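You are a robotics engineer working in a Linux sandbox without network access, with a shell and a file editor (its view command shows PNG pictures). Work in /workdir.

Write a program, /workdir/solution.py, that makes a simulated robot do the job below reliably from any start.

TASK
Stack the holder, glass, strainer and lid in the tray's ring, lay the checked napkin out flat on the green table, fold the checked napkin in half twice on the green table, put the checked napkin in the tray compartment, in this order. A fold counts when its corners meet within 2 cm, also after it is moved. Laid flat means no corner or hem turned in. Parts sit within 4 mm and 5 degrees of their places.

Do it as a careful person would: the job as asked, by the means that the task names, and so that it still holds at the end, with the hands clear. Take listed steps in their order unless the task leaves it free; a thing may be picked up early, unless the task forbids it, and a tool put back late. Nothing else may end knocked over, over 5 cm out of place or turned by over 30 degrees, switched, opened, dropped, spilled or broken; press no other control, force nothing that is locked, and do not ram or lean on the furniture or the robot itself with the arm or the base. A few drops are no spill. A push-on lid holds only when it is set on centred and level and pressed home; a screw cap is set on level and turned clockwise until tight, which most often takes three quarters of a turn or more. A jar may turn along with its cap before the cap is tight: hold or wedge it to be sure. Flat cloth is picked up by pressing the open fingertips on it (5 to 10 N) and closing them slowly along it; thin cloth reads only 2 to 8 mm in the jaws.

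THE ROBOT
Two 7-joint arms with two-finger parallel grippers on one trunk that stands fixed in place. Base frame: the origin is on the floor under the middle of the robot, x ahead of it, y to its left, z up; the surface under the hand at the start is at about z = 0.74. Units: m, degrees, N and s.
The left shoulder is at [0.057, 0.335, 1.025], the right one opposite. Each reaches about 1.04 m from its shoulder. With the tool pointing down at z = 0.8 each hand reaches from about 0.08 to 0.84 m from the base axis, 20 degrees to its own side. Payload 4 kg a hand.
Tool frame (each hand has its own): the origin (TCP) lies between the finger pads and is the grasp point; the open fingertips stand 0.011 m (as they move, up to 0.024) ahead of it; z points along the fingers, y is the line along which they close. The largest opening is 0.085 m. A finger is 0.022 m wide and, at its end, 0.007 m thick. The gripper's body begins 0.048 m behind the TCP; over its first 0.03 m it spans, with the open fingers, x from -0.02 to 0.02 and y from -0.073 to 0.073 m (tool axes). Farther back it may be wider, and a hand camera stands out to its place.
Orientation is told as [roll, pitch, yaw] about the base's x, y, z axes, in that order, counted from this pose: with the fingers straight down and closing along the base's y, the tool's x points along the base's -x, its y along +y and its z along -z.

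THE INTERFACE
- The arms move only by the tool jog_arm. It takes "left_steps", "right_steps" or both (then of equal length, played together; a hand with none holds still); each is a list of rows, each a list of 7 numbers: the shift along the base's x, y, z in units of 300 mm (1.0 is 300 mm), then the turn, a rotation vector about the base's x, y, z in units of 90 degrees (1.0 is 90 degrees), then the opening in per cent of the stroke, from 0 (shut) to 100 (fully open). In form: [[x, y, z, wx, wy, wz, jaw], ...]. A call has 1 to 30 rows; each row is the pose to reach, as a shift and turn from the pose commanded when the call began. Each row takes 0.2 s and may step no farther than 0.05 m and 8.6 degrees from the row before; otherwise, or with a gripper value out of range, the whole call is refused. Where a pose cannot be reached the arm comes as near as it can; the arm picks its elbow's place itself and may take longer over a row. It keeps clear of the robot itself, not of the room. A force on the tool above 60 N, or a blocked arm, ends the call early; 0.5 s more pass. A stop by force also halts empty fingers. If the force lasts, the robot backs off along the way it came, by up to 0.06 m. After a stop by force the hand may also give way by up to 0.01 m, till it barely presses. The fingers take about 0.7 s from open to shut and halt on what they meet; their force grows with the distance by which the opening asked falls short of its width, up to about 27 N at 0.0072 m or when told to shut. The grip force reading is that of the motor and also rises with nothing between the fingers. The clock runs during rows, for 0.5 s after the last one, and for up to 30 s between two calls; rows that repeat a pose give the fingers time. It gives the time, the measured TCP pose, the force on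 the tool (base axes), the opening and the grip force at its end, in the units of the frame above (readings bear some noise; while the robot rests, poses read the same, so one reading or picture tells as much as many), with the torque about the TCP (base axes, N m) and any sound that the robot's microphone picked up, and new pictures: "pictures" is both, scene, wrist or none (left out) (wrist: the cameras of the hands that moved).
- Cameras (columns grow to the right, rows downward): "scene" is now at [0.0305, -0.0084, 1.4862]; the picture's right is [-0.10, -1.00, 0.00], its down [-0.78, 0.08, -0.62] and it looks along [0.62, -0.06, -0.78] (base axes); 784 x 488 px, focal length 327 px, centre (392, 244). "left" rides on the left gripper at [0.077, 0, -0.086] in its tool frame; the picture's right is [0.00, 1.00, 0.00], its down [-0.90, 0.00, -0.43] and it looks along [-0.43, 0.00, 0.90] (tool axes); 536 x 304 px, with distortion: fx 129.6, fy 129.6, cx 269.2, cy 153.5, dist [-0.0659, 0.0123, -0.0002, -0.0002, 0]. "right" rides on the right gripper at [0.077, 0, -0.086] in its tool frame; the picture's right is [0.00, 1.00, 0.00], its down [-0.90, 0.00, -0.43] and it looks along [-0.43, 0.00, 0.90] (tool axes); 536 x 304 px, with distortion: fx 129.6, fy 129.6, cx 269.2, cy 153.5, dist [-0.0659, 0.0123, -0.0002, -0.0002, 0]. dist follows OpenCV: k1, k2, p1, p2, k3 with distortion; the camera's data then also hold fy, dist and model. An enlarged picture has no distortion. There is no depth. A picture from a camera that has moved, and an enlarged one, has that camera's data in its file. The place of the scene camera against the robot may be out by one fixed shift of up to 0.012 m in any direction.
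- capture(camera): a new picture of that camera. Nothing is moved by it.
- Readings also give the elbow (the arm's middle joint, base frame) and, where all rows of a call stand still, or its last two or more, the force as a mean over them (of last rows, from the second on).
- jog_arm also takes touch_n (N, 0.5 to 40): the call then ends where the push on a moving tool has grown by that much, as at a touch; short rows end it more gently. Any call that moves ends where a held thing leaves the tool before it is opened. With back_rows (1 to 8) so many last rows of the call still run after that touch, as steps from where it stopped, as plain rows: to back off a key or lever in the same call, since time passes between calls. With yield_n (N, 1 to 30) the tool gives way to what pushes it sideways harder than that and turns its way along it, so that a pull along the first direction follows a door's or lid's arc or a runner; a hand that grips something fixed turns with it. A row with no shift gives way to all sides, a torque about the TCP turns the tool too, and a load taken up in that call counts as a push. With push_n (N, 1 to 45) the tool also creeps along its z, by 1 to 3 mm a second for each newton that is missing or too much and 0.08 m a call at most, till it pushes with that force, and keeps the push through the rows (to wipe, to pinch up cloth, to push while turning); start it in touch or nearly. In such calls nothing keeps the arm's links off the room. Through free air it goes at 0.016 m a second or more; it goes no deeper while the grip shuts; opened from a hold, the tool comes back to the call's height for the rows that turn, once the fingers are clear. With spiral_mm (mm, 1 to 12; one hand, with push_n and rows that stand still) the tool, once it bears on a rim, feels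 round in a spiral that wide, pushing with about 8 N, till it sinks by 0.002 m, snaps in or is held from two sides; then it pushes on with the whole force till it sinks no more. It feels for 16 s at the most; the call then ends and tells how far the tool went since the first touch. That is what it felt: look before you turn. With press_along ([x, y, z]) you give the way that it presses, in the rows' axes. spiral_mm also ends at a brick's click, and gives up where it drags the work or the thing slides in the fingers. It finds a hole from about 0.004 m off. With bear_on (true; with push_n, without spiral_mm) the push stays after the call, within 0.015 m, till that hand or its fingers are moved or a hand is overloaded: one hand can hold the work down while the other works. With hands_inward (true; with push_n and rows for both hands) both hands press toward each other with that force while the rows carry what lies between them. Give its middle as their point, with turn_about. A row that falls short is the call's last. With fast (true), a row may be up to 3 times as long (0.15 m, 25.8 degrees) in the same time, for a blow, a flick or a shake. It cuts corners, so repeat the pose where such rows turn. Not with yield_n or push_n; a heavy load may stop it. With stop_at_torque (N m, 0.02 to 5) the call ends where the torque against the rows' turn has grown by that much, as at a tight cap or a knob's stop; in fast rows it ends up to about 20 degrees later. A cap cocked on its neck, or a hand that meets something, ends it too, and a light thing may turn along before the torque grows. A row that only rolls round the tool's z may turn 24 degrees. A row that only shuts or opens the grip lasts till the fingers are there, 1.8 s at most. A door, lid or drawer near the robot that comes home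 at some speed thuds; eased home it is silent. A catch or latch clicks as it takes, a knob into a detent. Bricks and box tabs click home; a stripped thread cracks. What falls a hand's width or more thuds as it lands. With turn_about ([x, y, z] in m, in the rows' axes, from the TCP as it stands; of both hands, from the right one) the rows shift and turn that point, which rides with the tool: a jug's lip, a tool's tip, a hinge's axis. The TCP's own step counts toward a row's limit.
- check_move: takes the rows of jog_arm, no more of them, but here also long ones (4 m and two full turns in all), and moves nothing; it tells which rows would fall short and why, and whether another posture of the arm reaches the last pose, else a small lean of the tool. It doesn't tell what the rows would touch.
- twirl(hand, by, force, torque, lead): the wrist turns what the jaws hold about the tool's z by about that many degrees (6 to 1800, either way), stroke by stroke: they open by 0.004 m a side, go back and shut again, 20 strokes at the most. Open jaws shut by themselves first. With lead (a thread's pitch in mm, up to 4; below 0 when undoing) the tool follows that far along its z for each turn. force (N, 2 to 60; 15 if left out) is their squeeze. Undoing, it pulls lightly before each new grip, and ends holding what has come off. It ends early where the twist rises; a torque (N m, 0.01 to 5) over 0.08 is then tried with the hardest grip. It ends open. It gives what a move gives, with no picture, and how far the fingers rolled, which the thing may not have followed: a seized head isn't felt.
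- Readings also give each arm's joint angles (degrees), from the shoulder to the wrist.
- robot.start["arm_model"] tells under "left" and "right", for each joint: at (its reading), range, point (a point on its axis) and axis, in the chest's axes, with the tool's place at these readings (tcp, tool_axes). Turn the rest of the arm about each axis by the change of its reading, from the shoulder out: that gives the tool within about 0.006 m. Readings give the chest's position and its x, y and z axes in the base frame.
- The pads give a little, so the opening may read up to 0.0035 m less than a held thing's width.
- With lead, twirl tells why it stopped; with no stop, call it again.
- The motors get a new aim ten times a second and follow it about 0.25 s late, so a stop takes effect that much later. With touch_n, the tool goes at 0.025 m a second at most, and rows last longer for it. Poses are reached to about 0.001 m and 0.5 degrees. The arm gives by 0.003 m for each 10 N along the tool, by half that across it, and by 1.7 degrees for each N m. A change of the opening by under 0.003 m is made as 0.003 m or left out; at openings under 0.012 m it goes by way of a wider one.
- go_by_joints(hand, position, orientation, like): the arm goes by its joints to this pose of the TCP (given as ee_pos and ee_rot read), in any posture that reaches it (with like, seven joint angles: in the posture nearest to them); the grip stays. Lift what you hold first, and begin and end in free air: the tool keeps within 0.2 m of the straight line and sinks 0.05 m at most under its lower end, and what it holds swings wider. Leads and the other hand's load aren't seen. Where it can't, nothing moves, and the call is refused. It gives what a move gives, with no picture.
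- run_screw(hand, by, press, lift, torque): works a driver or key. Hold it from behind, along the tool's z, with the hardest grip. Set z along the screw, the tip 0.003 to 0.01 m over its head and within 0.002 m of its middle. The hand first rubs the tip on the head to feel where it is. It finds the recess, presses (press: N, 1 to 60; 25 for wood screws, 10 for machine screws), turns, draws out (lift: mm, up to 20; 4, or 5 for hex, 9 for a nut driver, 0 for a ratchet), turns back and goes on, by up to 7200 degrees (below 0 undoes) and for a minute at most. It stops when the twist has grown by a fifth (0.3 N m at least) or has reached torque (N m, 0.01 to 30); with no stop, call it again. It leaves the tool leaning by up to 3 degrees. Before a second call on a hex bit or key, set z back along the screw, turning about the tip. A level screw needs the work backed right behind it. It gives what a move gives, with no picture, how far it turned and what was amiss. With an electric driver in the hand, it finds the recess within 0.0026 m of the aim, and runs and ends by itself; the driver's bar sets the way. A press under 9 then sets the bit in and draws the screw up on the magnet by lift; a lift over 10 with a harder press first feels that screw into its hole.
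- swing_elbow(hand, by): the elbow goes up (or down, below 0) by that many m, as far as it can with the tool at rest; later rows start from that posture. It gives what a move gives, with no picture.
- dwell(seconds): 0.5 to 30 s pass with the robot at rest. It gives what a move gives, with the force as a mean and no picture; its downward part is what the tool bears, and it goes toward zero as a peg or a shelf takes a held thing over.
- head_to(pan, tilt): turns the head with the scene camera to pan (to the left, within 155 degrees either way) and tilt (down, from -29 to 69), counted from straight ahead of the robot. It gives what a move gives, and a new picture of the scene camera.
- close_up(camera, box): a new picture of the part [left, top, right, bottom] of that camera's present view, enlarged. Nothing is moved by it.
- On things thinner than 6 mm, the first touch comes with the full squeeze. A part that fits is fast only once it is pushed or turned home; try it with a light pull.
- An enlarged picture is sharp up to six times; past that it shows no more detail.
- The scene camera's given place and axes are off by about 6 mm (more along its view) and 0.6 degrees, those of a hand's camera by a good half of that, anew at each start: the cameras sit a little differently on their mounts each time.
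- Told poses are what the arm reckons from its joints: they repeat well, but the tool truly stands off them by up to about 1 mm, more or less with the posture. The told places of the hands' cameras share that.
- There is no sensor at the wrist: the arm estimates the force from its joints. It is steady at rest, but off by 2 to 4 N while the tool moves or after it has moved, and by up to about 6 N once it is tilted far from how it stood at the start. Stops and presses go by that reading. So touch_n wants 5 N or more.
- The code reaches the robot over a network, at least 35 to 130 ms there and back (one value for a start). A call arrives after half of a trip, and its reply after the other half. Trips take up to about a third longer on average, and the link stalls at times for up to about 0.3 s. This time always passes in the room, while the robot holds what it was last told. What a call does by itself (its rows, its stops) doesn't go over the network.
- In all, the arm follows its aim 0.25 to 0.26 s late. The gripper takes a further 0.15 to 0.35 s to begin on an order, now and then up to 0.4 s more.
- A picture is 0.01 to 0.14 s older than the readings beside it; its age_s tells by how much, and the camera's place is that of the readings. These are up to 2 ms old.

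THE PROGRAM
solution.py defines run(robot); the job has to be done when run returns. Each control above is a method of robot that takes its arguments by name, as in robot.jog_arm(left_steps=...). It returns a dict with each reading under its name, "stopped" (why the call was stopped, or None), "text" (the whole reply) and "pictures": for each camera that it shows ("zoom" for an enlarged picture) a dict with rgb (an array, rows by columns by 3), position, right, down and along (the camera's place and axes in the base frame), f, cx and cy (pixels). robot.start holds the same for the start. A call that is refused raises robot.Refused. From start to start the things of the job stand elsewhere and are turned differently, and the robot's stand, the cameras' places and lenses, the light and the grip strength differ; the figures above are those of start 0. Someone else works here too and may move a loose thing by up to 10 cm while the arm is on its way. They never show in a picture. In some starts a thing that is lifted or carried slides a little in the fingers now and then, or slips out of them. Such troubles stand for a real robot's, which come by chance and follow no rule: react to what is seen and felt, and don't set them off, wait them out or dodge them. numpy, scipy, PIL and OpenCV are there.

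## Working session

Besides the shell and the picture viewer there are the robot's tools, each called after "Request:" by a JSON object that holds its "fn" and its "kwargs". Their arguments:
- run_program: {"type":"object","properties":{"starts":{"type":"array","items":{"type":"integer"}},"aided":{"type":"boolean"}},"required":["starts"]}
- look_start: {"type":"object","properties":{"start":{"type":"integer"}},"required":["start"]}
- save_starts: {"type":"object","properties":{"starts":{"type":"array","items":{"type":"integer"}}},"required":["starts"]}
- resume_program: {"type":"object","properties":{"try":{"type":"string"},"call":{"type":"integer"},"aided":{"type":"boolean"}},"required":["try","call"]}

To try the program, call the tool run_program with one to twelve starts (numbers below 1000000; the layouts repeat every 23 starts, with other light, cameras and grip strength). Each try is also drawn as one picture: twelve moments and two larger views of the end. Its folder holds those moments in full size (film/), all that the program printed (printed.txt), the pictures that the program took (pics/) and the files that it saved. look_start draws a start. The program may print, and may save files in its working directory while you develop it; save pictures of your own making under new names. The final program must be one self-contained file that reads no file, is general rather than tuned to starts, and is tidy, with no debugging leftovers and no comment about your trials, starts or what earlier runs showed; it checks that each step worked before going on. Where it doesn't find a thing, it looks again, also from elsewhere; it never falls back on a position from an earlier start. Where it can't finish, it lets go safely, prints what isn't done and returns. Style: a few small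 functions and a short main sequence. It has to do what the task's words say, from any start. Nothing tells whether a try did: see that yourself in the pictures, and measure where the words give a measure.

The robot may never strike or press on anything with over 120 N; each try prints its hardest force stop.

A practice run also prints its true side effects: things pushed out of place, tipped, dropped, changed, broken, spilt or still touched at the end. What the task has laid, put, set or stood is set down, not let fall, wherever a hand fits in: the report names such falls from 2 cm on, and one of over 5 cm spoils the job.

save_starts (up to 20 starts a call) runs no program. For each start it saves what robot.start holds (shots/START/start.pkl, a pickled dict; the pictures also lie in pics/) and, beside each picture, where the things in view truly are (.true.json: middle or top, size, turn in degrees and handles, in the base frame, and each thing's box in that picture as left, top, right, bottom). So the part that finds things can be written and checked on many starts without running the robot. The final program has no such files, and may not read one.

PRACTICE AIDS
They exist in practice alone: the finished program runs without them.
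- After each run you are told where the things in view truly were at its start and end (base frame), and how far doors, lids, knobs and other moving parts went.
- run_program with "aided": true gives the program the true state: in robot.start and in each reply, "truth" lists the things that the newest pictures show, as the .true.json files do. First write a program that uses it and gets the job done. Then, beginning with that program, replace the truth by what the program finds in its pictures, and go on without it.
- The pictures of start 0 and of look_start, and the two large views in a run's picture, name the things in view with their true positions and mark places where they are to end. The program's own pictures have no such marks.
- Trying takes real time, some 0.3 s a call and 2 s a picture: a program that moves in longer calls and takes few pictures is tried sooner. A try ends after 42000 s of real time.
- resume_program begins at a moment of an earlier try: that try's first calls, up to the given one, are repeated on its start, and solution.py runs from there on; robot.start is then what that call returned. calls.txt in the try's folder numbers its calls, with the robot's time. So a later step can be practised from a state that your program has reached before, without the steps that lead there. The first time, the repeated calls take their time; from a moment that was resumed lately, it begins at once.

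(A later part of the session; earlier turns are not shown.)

```bash
cd /workdir/src; cat see.py parts.py
```

```text
# ---------------------------------------------------------------- cameras

class View:
    """A picture with its camera. Colours are scaled so that the table reads (1, 1, 1)."""

    def __init__(self, picture, green, fix=np.zeros(6)):
        self.image = cv2.GaussianBlur((picture["rgb"].astype(np.float32) + 3) / np.float32(green), (0, 0), 0.7)
        self.told = np.array(picture["position"]), np.array([picture[k] for k in ("right", "down", "along")]).T
        self.f, self.middle = picture["f"], np.array([picture["cx"], picture["cy"]])
        self.correct(fix)

    def correct(self, fix):
        """Applies the error of the camera's mount: a shift and a turn in its own axes."""
        position, axes = self.told
        self.position = position + axes @ fix[:3]
        self.axes = axes @ Rotation.from_rotvec(fix[3:]).as_matrix()

    def project(self, points):
        q = (points - self.position) @ self.axes
        return self.middle + self.f * q[..., :2] / np.maximum(q[..., 2:], 1e-3)

    def onto(self, pixels, z):
        q = (pixels - self.middle) / self.f
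        rays = q @ self.axes[:, :2].T + self.axes[:, 2]
        return self.position + rays * (z - self.position[2]) / rays[..., 2:]

    def sample(self, pixels, image=None):
        """Colours at these pixels; NaN outside the picture."""
        image = self.image if image is None else image
        flat = np.float32(pixels).reshape(-1, 2)
        grid = np.resize(flat, (len(flat) // 1024 + 1, 1024, 2))
        values = cv2.remap(image, grid, None, cv2.INTER_LINEAR, borderValue=(np.nan,) * 4)
        return values.reshape(-1, *image.shape[2:])[:len(flat)].reshape(pixels.shape[:-1] + image.shape[2:])

    def across(self, points, tangents):
        """Pixels of points on a line, and the line's normals in the picture."""
        pixels = self.project(points)
        along = unit(self.project(points + 1e-4 * tangents) - pixels)
        return pixels, np.stack([-along[..., 1], along[..., 0]], -1)


class Eyes:
    """Takes enlarged pictures with the scene camera and the left hand's camera."""

    def __init__(self, robot, arms):
        self.robot, self.arms = robot, arms
        self.raw = robot.start["pictures"]
        self.pose0 = arms.pose("left")
        self.green = dict.fromkeys(("scene", "left"), table_green(self.raw["scene"]))
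        self.fix = dict.fromkeys(("scene", "left"), np.zeros(6))

    def picture(self, camera, point=None, half=None):
        """The whole view, or the part that shows half (m) to every side of point."""
        raw = self.raw[camera]
        size = np.array(raw["rgb"].shape[1::-1])
        middle, span = size / 2, size / 2
        if point is not None:
            if camera == "left":
                (p0, axes0), (p, axes) = self.pose0, self.arms.pose("left")
                point = p0 + axes0 @ axes.T @ (point - p)
            view = View(raw, (1, 1, 1), self.fix[camera])
            span = span * min(1, half * view.f / ((point - view.position) @ view.axes[:, 2]) / span[1])
            middle = np.clip(view.project(point), span, size - span)
        box = [int(round(v)) for v in (*(middle - span), *(middle + span))]
        return self.robot.close_up(camera=camera, box=box)["pictures"]["zoom"]

    def look(self, camera, point=None, half=None):
        return View(self.picture(camera, point, half), self.green[camera], self.fix[camera])

    def both(self, point):
        return [self.look("scene", point, 0.1), self.look("left", point, 0.075)]


def redness(colour):
    return np.log(colour[..., 0] / colour[..., 1])


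def blueness(colour):
    return np.log(colour[..., 2] / colour[..., 1])


def table_green(picture):
    """The commonest colour at table height in front of the robot."""
    view = View(picture, (1, 1, 1))
    colours = view.sample(view.project(plan_grid(0.01))).reshape(-1, 3)
    colours = colours[(colours[:, 1] > 45) & (redness(colours) < 0.05) & (blueness(colours) < -0.05)]
    if len(colours) < 300:
        raise Trouble("the green table is not in view")
    return np.median(colours, 0)


def plan_grid(cell, z=TABLE, low=(0.25, -0.8), high=(1.05, 0.8)):
    x, y = np.meshgrid(np.arange(low[0], high[0], cell), np.arange(low[1], high[1], cell), indexing="ij")
    return np.stack([x, y, np.full_like(x, z)], -1)


def peak(profiles, offsets):
    """Where each profile is highest, between its samples, and how high."""
    profiles = np.nan_to_num(profiles)
    best = profiles[:, 1:-1].argmax(1) + 1
    a, b, c = (profiles[np.arange(len(best)), best + k] for k in (-1, 0, 1))
    shift = np.clip(0.5 * (a - c) / np.minimum(a - 2 * b + c, -1e-9), -1, 1)
    return offsets[best] + shift * (offsets[1] - offsets[0]), b


# ---------------------------------------------------------------- the tray

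TRAY_SIZE = np.array([0.336, 0.236, 0.02])


def spot_tray(view):
    """Rough (x, y, yaw) of a wooden rectangle with green all round it."""
    cell = 0.005
    grid = plan_grid(cell, TABLE + 0.01)
    red = np.nan_to_num(redness(view.sample(view.project(grid))), nan=0.3)
    wood, green = np.float32(np.abs(red - 0.52) < 0.15), np.float32(np.abs(red) < 0.15)
    offsets = plan_grid(cell, 0, (-0.25, -0.25), (0.251, 0.251))
    best = 0, None
    for yaw in range(-90, 90, 3):
        out = (np.abs(offsets @ turn(UP, yaw)) - TRAY_SIZE / 2)[..., :2].max(-1)
        inside, around = np.float32((out < -0.005) & (out > -0.05)), np.float32((out > 0.008) & (out < 0.025))
        score = cv2.filter2D(wood, -1, inside / inside.sum()) * cv2.filter2D(green, -1, around / around.sum())
        if score.max() > best[0]:
            best = score.max(), np.array([*grid.reshape(-1, 3)[score.argmax(), :2], yaw])
    return best[1] if best[0] > 0.45 else None


def tray_outline(tray, view):
    """Points on the tray's outline as seen from this camera, in the tray's frame, with their outward directions."""
    eye = (view.position - [tray[0], tray[1], TABLE]) @ turn(UP, tray[2])
    points, outward = [], []
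    for out in np.array([[1.0, 0, 0], [0, 1, 0], [-1, 0, 0], [0, -1, 0]]):
        side = np.cross(UP, out)
        reach, half = abs(out @ TRAY_SIZE) / 2, abs(side @ TRAY_SIZE) / 2 - 0.015
        height = 0 if eye @ out > reach else TRAY_SIZE[2]
        points += [out * reach + side * t + UP * height for t in np.linspace(-half, half, 40)]
        outward += [out] * 40
    return np.array(points), np.array(outward)


def on_tray(tray, points):
    return points @ turn(UP, tray[2]).T + [tray[0], tray[1], TABLE]


def tray_edges(tray, view, reach):
    """Finds the step from wood to green within reach of the expected outline."""
    points, outward = tray_outline(tray, view)
    pixels, normals = view.across(on_tray(tray, points), np.cross(UP, outward) @ turn(UP, tray[2]).T)
    span = max(4.0, reach * view.f / norm(on_tray(tray, points) - view.position).mean())
    offsets = np.arange(-span, span, 0.5)
    colour = view.sample(pixels[:, None] + normals[:, None] * offsets[:, None])
    beyond = view.sample(pixels[:, None] + normals[:, None] * (offsets[:, None] + 4))
    fall = -np.gradient(colour[..., 0] - colour[..., 1], axis=1) * (np.abs(redness(beyond)) < 0.17)
    offset, strength = peak(fall, offsets)
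    good = strength > 0.02
    return points[good], (pixels + normals * offset[:, None])[good], normals[good]


def fit_tray(views, calibrate=False):
    """Fits the tray to the views of each camera and, if asked, the errors of the cameras' mounts with it."""
    spread = {"scene": [0.012] * 3 + [0.012] * 3, "left": [0.004] * 3 + [0.006] * 3}
    cameras = list(views) if calibrate else []
    every = [view for group in views.values() for view in group]
    guesses = [spot_tray(view) for view in every]
    if any(guess is None for guess in guesses):
        return None
    x = np.concatenate([guesses[-1], np.zeros(6 * len(cameras))])

    def misfit(x, edges):
        prior = []
        for camera, fix in zip(cameras, x[3:].reshape(-1, 6)):
            prior += list(fix / spread[camera])
            for view in views[camera]:
                view.correct(fix)
        return np.concatenate([((view.project(on_tray(x, points)) - pixels) * normals).sum(1)
                               for view, (points, pixels, normals) in zip(every, edges)] + [prior])

    for reach in (0.018, 0.006, 0.003, 0.003):
        edges = [tray_edges(guess, view, reach) for guess, view in zip(guesses, every)]
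        if min(len(e[0]) for e in edges) < 50:
            return None
        x = least_squares(misfit, x, args=(edges,), loss="soft_l1", x_scale="jac").x
        errors = np.abs(misfit(x, edges))
        guesses = [x] * len(every)
    return (x[:3], dict(zip(cameras, x[3:].reshape(-1, 6)))) if np.median(errors) < 0.6 else None


# ---------------------------------------------------------------- the round parts

class Shape:
    """A round part. Circles are (radius, height over its foot) in mm.

    rims show all round from above, belts only on the camera's side, and wall is the straight side between two circles.
    """

    def __init__(self, name, height, hull, rims, belts=(), wall=None, **facts):
        self.name, self.height, self.hull = name, height / 1000, np.array(hull) / 1000
        self.radius = self.hull[:, 0].max()
        self.__dict__.update(facts)
        marks = [(r, h, a, 0, 0) for r, h in rims for a in np.arange(0, 360, 10)]
        marks += [(r, h, a, 0, 1) for r, h in belts for a in np.arange(-70, 71, 10)]
        if wall:
            marks += [(r, h, a, 1, 2) for r, h in np.linspace(*wall, 7) for a in (-88, 88)]
        r, h, a, upright, self.kind = np.array(marks, float).T
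        cos, sin = np.cos(np.radians(a)), np.sin(np.radians(a))
        self.marks = np.float32([r * cos / 1000, r * sin / 1000, h / 1000, np.ones_like(r)]).T
        self.tangents = np.float32([-sin * (1 - upright), cos * (1 - upright), upright, 0 * r]).T

    def lowest(self, axes):
        """Height of the lowest point over the middle of the foot, for these axes."""
        slant = np.sqrt(np.maximum(0, 1 - axes[..., 2:] ** 2))
        return (self.hull[:, 1] * axes[..., 2:] - self.hull[:, 0] * slant).min(-1)


RING = Shape("ring", 6, [(38, 0), (38, 6)], [(33.5, 6), (38, 6)], seat=0.0)
HOLDER = Shape("holder", 48, [(32.5, 0), (31.5, 48)], [(31.3, 47.5), (29, 47.5)], [(32.3, 0.5), (32.3, 3), (31.3, 10)],
               [(31.3, 13), (31.3, 44)], width=0.063, grip=0.035, depth=0.013, seat=0.0, cue=0.045)
GLASS = Shape("glass", 85, [(25, 0), (30.5, 85)], [(30.4, 84.5), (30.2, 78), (29.3, 63.5), (29, 58.5)],
              wall=[(26, 10), (30, 76)], width=0.061, grip=0.080, depth=0.014, seat=0.005, cue=0.07)
STRAINER = Shape("strainer", 62, [(19, 0), (32.5, 51), (29.5, 62)], [(29.5, 62), (25.3, 62)], [(32.5, 51)],
                 width=0.065, grip=0.051, depth=0.005, seat=0.040, cue=0.035)
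LID = Shape("lid", 29, [(23, 0), (29, 8), (8, 29)], [(29.3, 8), (8, 27)], [(8, 15)],
            width=0.016, grip=0.024, depth=0.006, seat=0.096, cue=0.012)
PARTS = (HOLDER, GLASS, STRAINER, LID)


def edge_field(view, near, blur):
    """Which way the edges run at each pixel, as a doubled angle, smoothed by blur (m) at the distance of near."""
    scale = view.f / norm(near - view.position)
    image = cv2.GaussianBlur(np.log(view.image), (0, 0), max(0.3, 0.0003 * scale))
    gx, gy = (cv2.Sobel(image, -1, *d) * np.float32(scale / 8000) for d in ((1, 0), (0, 1)))
    xx, yy, xy = (gx * gx).sum(2), (gy * gy).sum(2), (gx * gy).sum(2)
    field = np.dstack([yy - xx, -2 * xy]) / ((xx + yy + 0.004) ** 0.8)[..., None]
    return cv2.GaussianBlur(field, (0, 0), blur * scale)


def agreement(shape, views, fields, feet, axes):
    """How well the shape's edges match the pictures, for many poses at once."""
    total = 0
    for view, field in zip(views, fields):
        foot, axis = np.float32((feet - view.position) @ view.axes), np.float32(axes @ view.axes)
        aside = (foot * axis).sum(1, keepdims=True) * axis - foot
        frame = np.stack([unit(aside), np.cross(axis, unit(aside)), axis, foot], 1).astype(np.float32)
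        p, t = shape.marks @ frame, shape.tangents @ frame
        flat = p[..., :2] / p[..., 2:]
        tx, ty = t[..., 0] - flat[..., 0] * t[..., 2], t[..., 1] - flat[..., 1] * t[..., 2]
        found = np.nan_to_num(view.sample(view.middle + view.f * flat, field))
        match = (found[..., 0] * (tx * tx - ty * ty) + found[..., 1] * 2 * tx * ty) / (tx * tx + ty * ty + 1e-9)
        shown = (shape.kind == 0) | (norm(aside).mean() > shape.radius + 0.015)
        total = total + match[:, shown].mean(1)
    return total / len(views)


def refine(shape, views, feet, axes, shift=np.eye(3), swivel=np.eye(3)):
    """The best pose near the given ones, as (foot, axis, agreement). Rows of shift and swivel span its freedom."""
    random = np.random.default_rng(0)
    middle = shape.height * 0.75
    for blur, keep, rounds in ((0.002, 150, 3), (0.001, 40, 4), (0.0005, 12, 5)):
        fields = [edge_field(view, feet.mean(0), blur) for view in views]
        for k in range(rounds):
            score = np.concatenate([agreement(shape, views, fields, feet[i:i + 2000], axes[i:i + 2000])
                                    for i in range(0, len(feet), 2000)])
            best = np.argsort(-score)[:keep]
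            result = feet[best[0]], axes[best[0]], score[best[0]]
            parents = np.resize(best, 900)
            stride = blur * 0.7 ** k * (np.arange(900) >= len(best))[:, None]
            centres = feet[parents] + middle * axes[parents] + stride * random.normal(size=(900, len(shift))) @ shift
            spin = stride / shape.radius * random.normal(size=(900, len(swivel))) @ swivel
            axes = unit(axes[parents] + np.cross(spin, axes[parents]))
            feet = centres - middle * axes
    return result


def resting_poses(shape, view, pixel, reach, tilts=(0, 10, 20, 30, 40, 88)):
    """Poses in which the part rests on the table or the board with its telling colour near this pixel."""
    axes = np.array([turn(towards(way), tilt) @ UP for tilt in tilts
                     for way in np.linspace(0, 360, max(1, int(40 * np.sin(np.radians(tilt)))), endpoint=False)])
    heights, axes = np.append(TABLE - shape.lowest(axes), TABLE + 0.012), np.vstack([axes, UP])
    feet = view.onto(pixel, (heights + shape.cue * axes[:, 2])[:, None]) - shape.cue * axes
    shifts = plan_grid(0.003, 0, (-reach, -reach), (reach, reach)).reshape(-1, 3)
    shifts = shifts[norm(shifts) <= reach]
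    return (feet[:, None] + shifts).reshape(-1, 3), np.repeat(axes, len(shifts), 0)


def poses_near(shape, foot, axis, shift, swivel, count=6000):
    """Poses scattered about one. Rows of shift (m) and swivel (rad) give the scatter."""
    random = np.random.default_rng(1)
    axes = unit(axis + np.cross(random.normal(size=(count, len(swivel))) @ swivel, axis))
    middle = shape.height * 0.75
    return foot + middle * (axis - axes) + random.normal(size=(count, len(shift))) @ shift, axes


HANDLE = np.array([(34, 46), (42, 53), (49, 55), (56, 46), (55, 38), (46, 20), (34, 19)]) / 1000


def handle_points(foot, axis, way):
    line = np.vstack([np.linspace(a, b, 4, endpoint=False) for a, b in zip(HANDLE, HANDLE[1:])])
    return foot + line @ np.array([way, axis])


def handle_way(views, foot, axis):
    """The direction in which the holder's handle stands off."""
    ways = np.array([align(UP, axis) @ towards(a) for a in range(0, 360, 3)])
    points = np.array([handle_points(foot, axis, way) for way in ways])
    score = 0
    for view in views:
        pixels, normals = view.across(points, unit(np.gradient(points, axis=1)))
        found = np.nan_to_num(view.sample(pixels, edge_field(view, foot, 0.002)))
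        nx, ny = normals[..., 0], normals[..., 1]
        score = score + (found[..., 0] * (ny * ny - nx * nx) - found[..., 1] * 2 * nx * ny).mean(1)
    return ways[score.argmax()]


class Sighting:
    """A part where it was seen."""

    def __init__(self, shape, foot, axis, score=1.0, handle=None):
        self.shape, self.foot, self.axis, self.score, self.handle = shape, foot, axis, score, handle
        self.top = foot + axis * shape.height
        self.middle = foot + axis * shape.height / 2

    def handle_gap(self, points):
        if self.handle is None:
            return 1.0
        return norm(points[:, None] - handle_points(self.foot, self.axis, self.handle)[::2]).min() - 0.003

    def gap(self, points):
        """Distance from the nearest of these points to the part."""
        along = (points - self.middle) @ self.axis
        aside = norm(points - self.middle - along[:, None] * self.axis) - self.shape.radius
        return min(np.maximum(np.abs(along) - self.shape.height / 2, aside).min(), self.handle_gap(points))


def sight(shape, views, feet, axes, *freedom):
    foot, axis, score = refine(shape, views, feet, axes, *freedom)
    return Sighting(shape, foot, axis, score, handle_way(views, foot, axis) if shape is HOLDER else None)


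def sight_again(seen, views, shift=0.004, swivel=0.2):
    return sight(seen.shape, views, *poses_near(seen.shape, seen.foot, seen.axis, shift * np.eye(3), swivel * np.eye(3)))
```

```bash
cd /workdir/src; cat stack.py dbg.py x2.py dd.py lg.py
```

```text
# ---------------------------------------------------------------- stacking

FLOOR = TABLE + 0.006
CRUISE = 0.90


def hand_points(position, axes, width):
    """Points on the outside of the gripper and its camera."""
    tip, half = fingertips(width), width / 2
    slices = [(0.011, half + 0.007, tip), (0.011, half + 0.012, tip - 0.018), (0.012, half + 0.024, tip - 0.036),
              (0.02, half + 0.031, -0.048), (0.02, 0.073, -0.078), (0.04, 0.06, -0.11), (0.045, 0.045, -0.16)]
    points = [(i * x, j * y, z) for x, y, z in slices for i in (-1, 0, 1) for j in (-1, 1)]
    points += [(i * 0.011, j * half, tip) for i in (-1, 1) for j in (-1, 1)]
    points += [(i * 0.02, j, -0.048) for i in (-1, 0, 1) for j in (-0.02, 0, 0.02)]
    points += [(i * x, j, z) for i in (-1, 1) for x, z in ((0.06, -0.07), (0.095, -0.085)) for j in (-0.022, 0.022)]
    return position + np.array(points) @ axes.T


def clearance(position, axes, width, things):
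    points = hand_points(position, axes, width)
    return min([thing.gap(points) for thing in things] + [points[:, 2].min() - TABLE + 0.005])


def opening(shape):
    return min(STROKE, shape.width + 0.024)


def grip_at(part, axes):
    """Where the TCP has to be to hold the part."""
    return part.foot + part.axis * part.shape.grip - axes[:, 2] * (fingertips(part.shape.width) - part.shape.depth)


def carried(part, foot, spin):
    """The turn that stands the part upright and then spins it, and the part standing on foot after that."""
    rotation = turn(UP, spin) @ align(part.axis, UP)
    return rotation, Sighting(part.shape, foot, UP, handle=None if part.handle is None else rotation @ part.handle)


def plan_placing(part, axes, seat, things, tray):
    """The least awkward spin with which the hand can stand the part on seat, and its cost."""
    best = np.inf, None
    for spin in np.arange(0, 360, 10) + bearing("left", seat) - 180 - yaw_of(align(part.axis, UP) @ axes):
        rotation, placed = carried(part, seat, spin)
        position, there = grip_at(placed, rotation @ axes), rotation @ axes
        cost = 0.3 * abs(twist("left", position, there))
        if placed.handle is not None:
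            cost += 200 * max(0, abs(placed.handle @ towards(tray[2])) - 0.8)
        if cost < best[0] and reachable("left", position + 0.06 * UP, there):
            cost += 6000 * max(0, 0.008 - clearance(position, there, part.shape.width + 0.012, things))
            best = min(best, (cost, spin), key=lambda option: option[0])
    return best


def plan_grip(part, seat, others, stack, tray, now):
    """Tool axes with which the part can be both taken and placed."""
    options = []
    for pitch in (15, 20, 25, 30, 40, 50, 55, -15, -30, -45, -55):
        for yaw in np.arange(0, 360, 10) + yaw_of(align(part.axis, UP) @ now):
            axes = align(UP, part.axis) @ tool(yaw, pitch)
            position, lean = grip_at(part, axes), angle(axes[:, 2], -UP)
            if lean < 50 and reachable("left", position, axes) and reachable("left", above(position, axes), axes):
                change = np.degrees(Rotation.from_matrix(axes @ now.T).magnitude())
                cost = abs(pitch) + 0.5 * max(0, lean - 20) + 0.05 * abs(twist("left", position, axes)) + 0.15 * change
                options.append((cost, position, axes))
    best = np.inf, None
    for cost, position, axes in sorted(options, key=lambda option: option[0]):
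        if cost > best[0]:
            break
        path = [position - back * axes[:, 2] for back in (0, 0.025, 0.05)]
        room = min(clearance(p, axes, opening(part.shape), others) for p in path)
        room = min([room] + [part.handle_gap(hand_points(p, axes, part.shape.width)) + 0.004 for p in path])
        cost += 6000 * max(0, 0.014 - room) + (np.inf if room < 0.002 else 0)
        if cost < best[0]:
            best = min(best, (cost + plan_placing(part, axes, seat, stack, tray)[0], axes), key=lambda option: option[0])
    if best[1] is None:
        raise Trouble(f"there is no way to take hold of the {part.shape.name}")
    return best[1]


def above(position, axes):
    """The point at cruising height from which the fingers come in along their own line."""
    return position - axes[:, 2] * max(0.05, (CRUISE - position[2]) / -axes[2, 2])


class Stacker:
    """Builds the stack with the left hand."""

    def __init__(self, arms, eyes, tray, ring):
        self.arms, self.eyes, self.tray = arms, eyes, tray
        self.stack = [ring]
        self.loose = {}

    def seat(self, shape):
        return level(self.stack[-1].top) + UP * (FLOOR + shape.seat)

    def rise(self):
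        position, axes = self.arms.pose("left")
        height = max(CRUISE, self.stack[-1].top[2] + 0.05)
        if position[2] < height - 0.003:
            self.arms.move("left", position + axes[:, 2] * (height - position[2]) / axes[2, 2])

    def approach(self, shape):
        """Brings the open fingers right over the part, looking until it is where it was thought to be."""
        part = self.find(shape)
        for _ in range(8):
            others = [p for s, p in self.loose.items() if s is not shape] + self.stack
            here, now = self.arms.pose("left")
            axes = plan_grip(part, self.seat(shape), others, self.stack, self.tray, now)
            position = grip_at(part, axes)
            ready = position - axes[:, 2] * (shape.height - shape.grip + shape.depth + 0.022)
            change = np.degrees(Rotation.from_matrix(axes @ now.T).magnitude())
            if norm(here - ready) < 0.008 and change < 6:
                return part, ready, position, axes
            if norm(np.cross(here - ready, axes[:, 2])) > 0.03 or change > 25:
                self.rise()
                ready = above(position, axes)
            self.arms.travel({"left": (ready, axes)}, jaw=100 * opening(shape) / STROKE)
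            part = sight_again(part, self.eyes.both(part.middle))
            note('approach', part, self)
            if part.score < 0.25:
                self.rise()
                part = self.find(shape)
            self.loose[shape] = part
        raise Trouble(f"the {shape.name} does not stay where it is seen")

    def holds(self, shape):
        return abs(self.arms.width("left") - shape.width + 0.001) < 0.006

    def pick(self, shape):
        """Takes the part; gives it as it was seen, or None after a miss."""
        part, ready, position, axes = self.approach(shape)
        self.arms.move("left", ready, axes)
        if not self.arms.move("left", position, axes, touch_n=8):
            self.arms.move("left", jaw=0)
            show(self.arms,'left','gripped')
            if self.holds(shape):
                return part
            self.arms.move("left", jaw=100 * opening(shape) / STROKE)
        show(self.arms,'left','missed')
        self.rise()
        return None

    def carry(self, part):
        """Takes the held part to just over the stack, upright and in line with it; gives it as seen there."""
        shape, (position, axes) = part.shape, self.arms.pose("left")
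        seat = self.seat(shape)
        over = level(seat) + UP * (self.stack[-1].top[2] + 0.018)
        tops = [p.top[2] + 0.02 for s, p in self.loose.items() if s is not shape and near_line(p.middle, part.foot, over)]
        height = max([over[2], part.foot[2] + 0.035, *tops])
        spin = plan_placing(part, axes, seat, self.stack, self.tray)[1]
        if spin is None:
            raise Trouble(f"the hand cannot bring the {shape.name} to the stack")
        rotation, placed = carried(part, over, spin)
        goal = position - part.foot
        lift = height - part.foot[2] - shape.lowest(part.axis)
        self.arms.move("left", position + UP * lift)
        goal = over + rotation @ goal
        self.arms.travel({"left": (goal + UP * (height - over[2]), rotation @ axes)})
        self.arms.move("left", goal, rotation @ axes)
        for _ in range(3):
            if not self.holds(shape):
                return None
            position, axes = self.arms.pose("left")
            shift = np.array([0.005 * axes[:, 0], 0.001 * axes[:, 1], 0.007 * axes[:, 2]])
            swivel = np.array([0.02 * axes[:, 0], 0.25 * axes[:, 1]])
            part = sight(shape, self.eyes.both(placed.middle), *poses_near(shape, over, UP, shift, swivel))
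            note('in hand', part, self, over)
            if part.score < 0.2:
                return None
            rotation = align(part.axis, UP) if angle(part.axis, UP) > 1.5 else np.eye(3)
            pivot = part.foot + part.axis * shape.height * 0.75
            self.arms.move("left", over + UP * shape.height * 0.75 + rotation @ (position - pivot), rotation @ axes)
            if norm(part.foot - over) < 0.003 and angle(part.axis, UP) < 3:
                return placed
        return placed

    def set_down(self, part):
        """Lowers the part onto its seat and lets go."""
        shape, (position, axes) = part.shape, self.arms.pose("left")
        home = position + UP * (FLOOR + shape.seat - part.foot[2])
        self.arms.move("left", position - 0.01 * UP)
        self.arms.move("left", home - 0.008 * UP, step=0.003, touch_n=6)
        show(self.arms,'left','touched'); print('   short of home',self.arms.pose('left')[0]-home)
        self.arms.move("left", jaw=100 * min(STROKE, shape.width + 0.016) / STROKE)
        position, axes = self.arms.pose("left")
        self.arms.move("left", position - axes[:, 2] * (shape.height - shape.grip + shape.depth + 0.03))

    def add(self, shape):
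        for _ in range(3):
            part = self.pick(shape)
            part = part and self.carry(part)
            if part is None:
                continue
            self.set_down(part)
            seat = self.seat(shape)
            part = sight_again(Sighting(shape, seat, UP), self.eyes.both(seat + UP * shape.height / 2), 0.003, 0.08)
            note('placed', part, self, seat)
            self.stack.append(part); self.loose.pop(shape, None)
            return
        raise Trouble(f"the {shape.name} is not on the stack")


def near_line(point, a, b, distance=0.11):
    point, a, b = level(point), level(a), level(b)
    t = np.clip((point - a) @ (b - a) / ((b - a) @ (b - a) + 1e-9), 0, 1)
    return norm(a + t * (b - a) - point) < distance


def survey(arms, eyes):
    """Measures the tray from several sides, which also tells how the cameras sit. Gives the tray and its ring."""
    tray = spot_tray(eyes.look("scene"))
    middle = on_tray(tray, np.zeros(3))
    scene, pictures = [eyes.look("scene", middle, 0.22)], []
    side = np.sign(arms.state["left_joint angles"][6])
    parked = {"right": (np.array([0.33, -0.52, 0.98]), tool(-170))}
    for yaw in (-180 - 90 * side, -180 + 90 * side):
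        arms.travel({"left": (middle + 0.03 * towards(yaw) + 0.21 * UP, tool(yaw)), **parked})
        pictures.append(eyes.picture("left", middle, 0.2))
    eyes.green["left"] = table_green(pictures[0])
    fit = fit_tray({"scene": scene, "left": [View(p, eyes.green["left"]) for p in pictures]}, calibrate=True)
    tray, eyes.fix = fit
    ring = on_tray(tray, np.array([0.11, 0, 0.006]))
    axes = tool(bearing("left", ring) - 180, 15)
    arms.travel({"left": (ring - 0.09 * axes[:, 2], axes)})
    views = eyes.both(ring)
    seen = sight(RING, views[1:], *poses_near(RING, ring, UP, 0.002 * np.eye(3)[:2], np.zeros((1, 3)), 500), np.eye(3)[:2], np.zeros((1, 3)))
    print('tray',tray,eyes.fix,'ring',ring,seen.foot,seen.score)
    eyes.picture('left')
    return tray, seen
import pickle, time
def truth(r): return {t['name']:t for t in r.get('truth',[])}
def show(a,h,tag=''):
    l=a.state; print(f"{tag} t={l['time_s']} {h} p={l[h+'_ee_pos']} r={l[h+'_ee_rot']} F={l[h+'_force']} w={l[h+'_gripper_width']} g={l[h+'_gripper_force']} q={l[h+'_joint angles']} stop={l['stopped']}")
    for x in l['text'].split('\n'):
        if 'reach' in x or 'sound' in x: print('   !',x[:200])
def pack(pic):
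    d={k:v for k,v in pic.items() if k!='rgb'}; d['png']=cv2.imencode('.png',pic['rgb'])[1]; return d
np.set_printoptions(precision=4,suppress=True,linewidth=170)
NAMES={'holder':'glass holder','glass':'tea glass','strainer':'tea strainer','lid':'strainer lid'}
LOG={'pics':[],'notes':[]}; TRUTH={}
def spy(robot):
    orig=robot.close_up
    class R:
        def __getattr__(s,k): return getattr(robot,k)
        def close_up(s,**kw):
            r=orig(**kw); d=pack(r['pictures']['zoom']); d.update(cam=kw['camera'],box=kw['box'],truth=truth(r)); LOG['pics'].append(d); TRUTH.update(truth(r)); return r
    TRUTH.update(truth(robot.start)); LOG['truth0']=dict(TRUTH); LOG['start']={k:pack(v) for k,v in robot.start['pictures'].items()}
    return R()
def note(tag,part,st,ref=None):
    t=TRUTH.get(NAMES[part.shape.name]); a=st.arms
    LOG['notes'].append(dict(tag=tag,name=part.shape.name,n=len(LOG['pics']),foot=part.foot,axis=part.axis,truth=t,pose=a.pose('left'),ref=ref)); LOG['fix']=st.eyes.fix; LOG['green']=st.eyes.green
    print(f"{a.state['time_s']} {tag} {part.shape.name} mid {part.middle} tilt {angle(part.axis,UP):.1f} score {part.score:.2f}",'' if part.handle is None else 'handle %.0f'%heading(part.handle),'' if ref is None else f'off {(part.foot-ref)*1000}','| true',t and (t['centre'],t['tilt'],t['yaw']))
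def dump(): pickle.dump(LOG,open('log.pkl','wb'))
def find(self,shape):
    v=self.eyes.look('scene',on_tray(self.tray,np.array([0,0.2,0.03])),0.28)
    for sh in PARTS:
        if sh in [p.shape for p in self.stack]: continue
        c=np.array(TRUTH[NAMES[sh.name]]['centre'])
        self.loose[sh]=sight(sh,[v],*resting_poses(sh,v,v.project(c),0.03,(0,10,20,30,88) if sh is GLASS else (0,10,20,30)))
        note('found',self.loose[sh],self)
    return self.loose[shape]
Stacker.find=find
def run(robot):
    t0=time.time(); robot=spy(robot); arms=Arms(robot); eyes=Eyes(robot,arms)
    try:
        tray,ring=survey(arms,eyes)
        st=Stacker(arms,eyes,tray,ring)
        for sh in PARTS: st.add(sh)
        st.rise()
    except Trouble as e: print('TROUBLE',e)
    finally: dump(); print('real',time.time()-t0)
import pickle,cv2,numpy as np,glob
def unpack(d):
    d=dict(d); d['rgb']=cv2.imdecode(d.pop('png'),cv2.IMREAD_UNCHANGED); return d
def load(path):
    o=pickle.load(open(path,'rb')); o['views']={k:unpack(v) for k,v in o['views'].items()}; o['start']={k:unpack(v) for k,v in o['start'].items()}
    return o
def mont(ims,cols,out,size=(536,306)):
    P=[cv2.resize(i,size,interpolation=cv2.INTER_AREA) for i in ims]
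    while len(P)%cols: P.append(P[0]*0)
    cv2.imwrite(out,np.vstack([np.hstack(P[i:i+cols]) for i in range(0,len(P),cols)])[:,:,::-1])
def calibrated(f,ns):
    o=load(f); V=o['views']; g={'scene':ns['table_green'](o['start']['scene']),'left':ns['table_green'](V['full'])}
    vs={'scene':[ns['View'](V['tray'],g['scene'])],'left':[ns['View'](V[k],g['left']) for k in V if k.startswith('cal')]}
    tray,fix=ns['fit_tray'](vs,True)
    W={k:ns['View'](v,g[v['cam']],fix[v['cam']]) for k,v in V.items()}
    return o,tray,W
exec(open('t5.py').read().split("if __name__")[0])
def loadlog(f):
    o=pickle.load(open(f,'rb')); o['views']=[View(unpack(p),o['green'][p['cam']],o['fix'][p['cam']]) for p in o['pics']]; return o
SH={s.name:s for s in PARTS}
```

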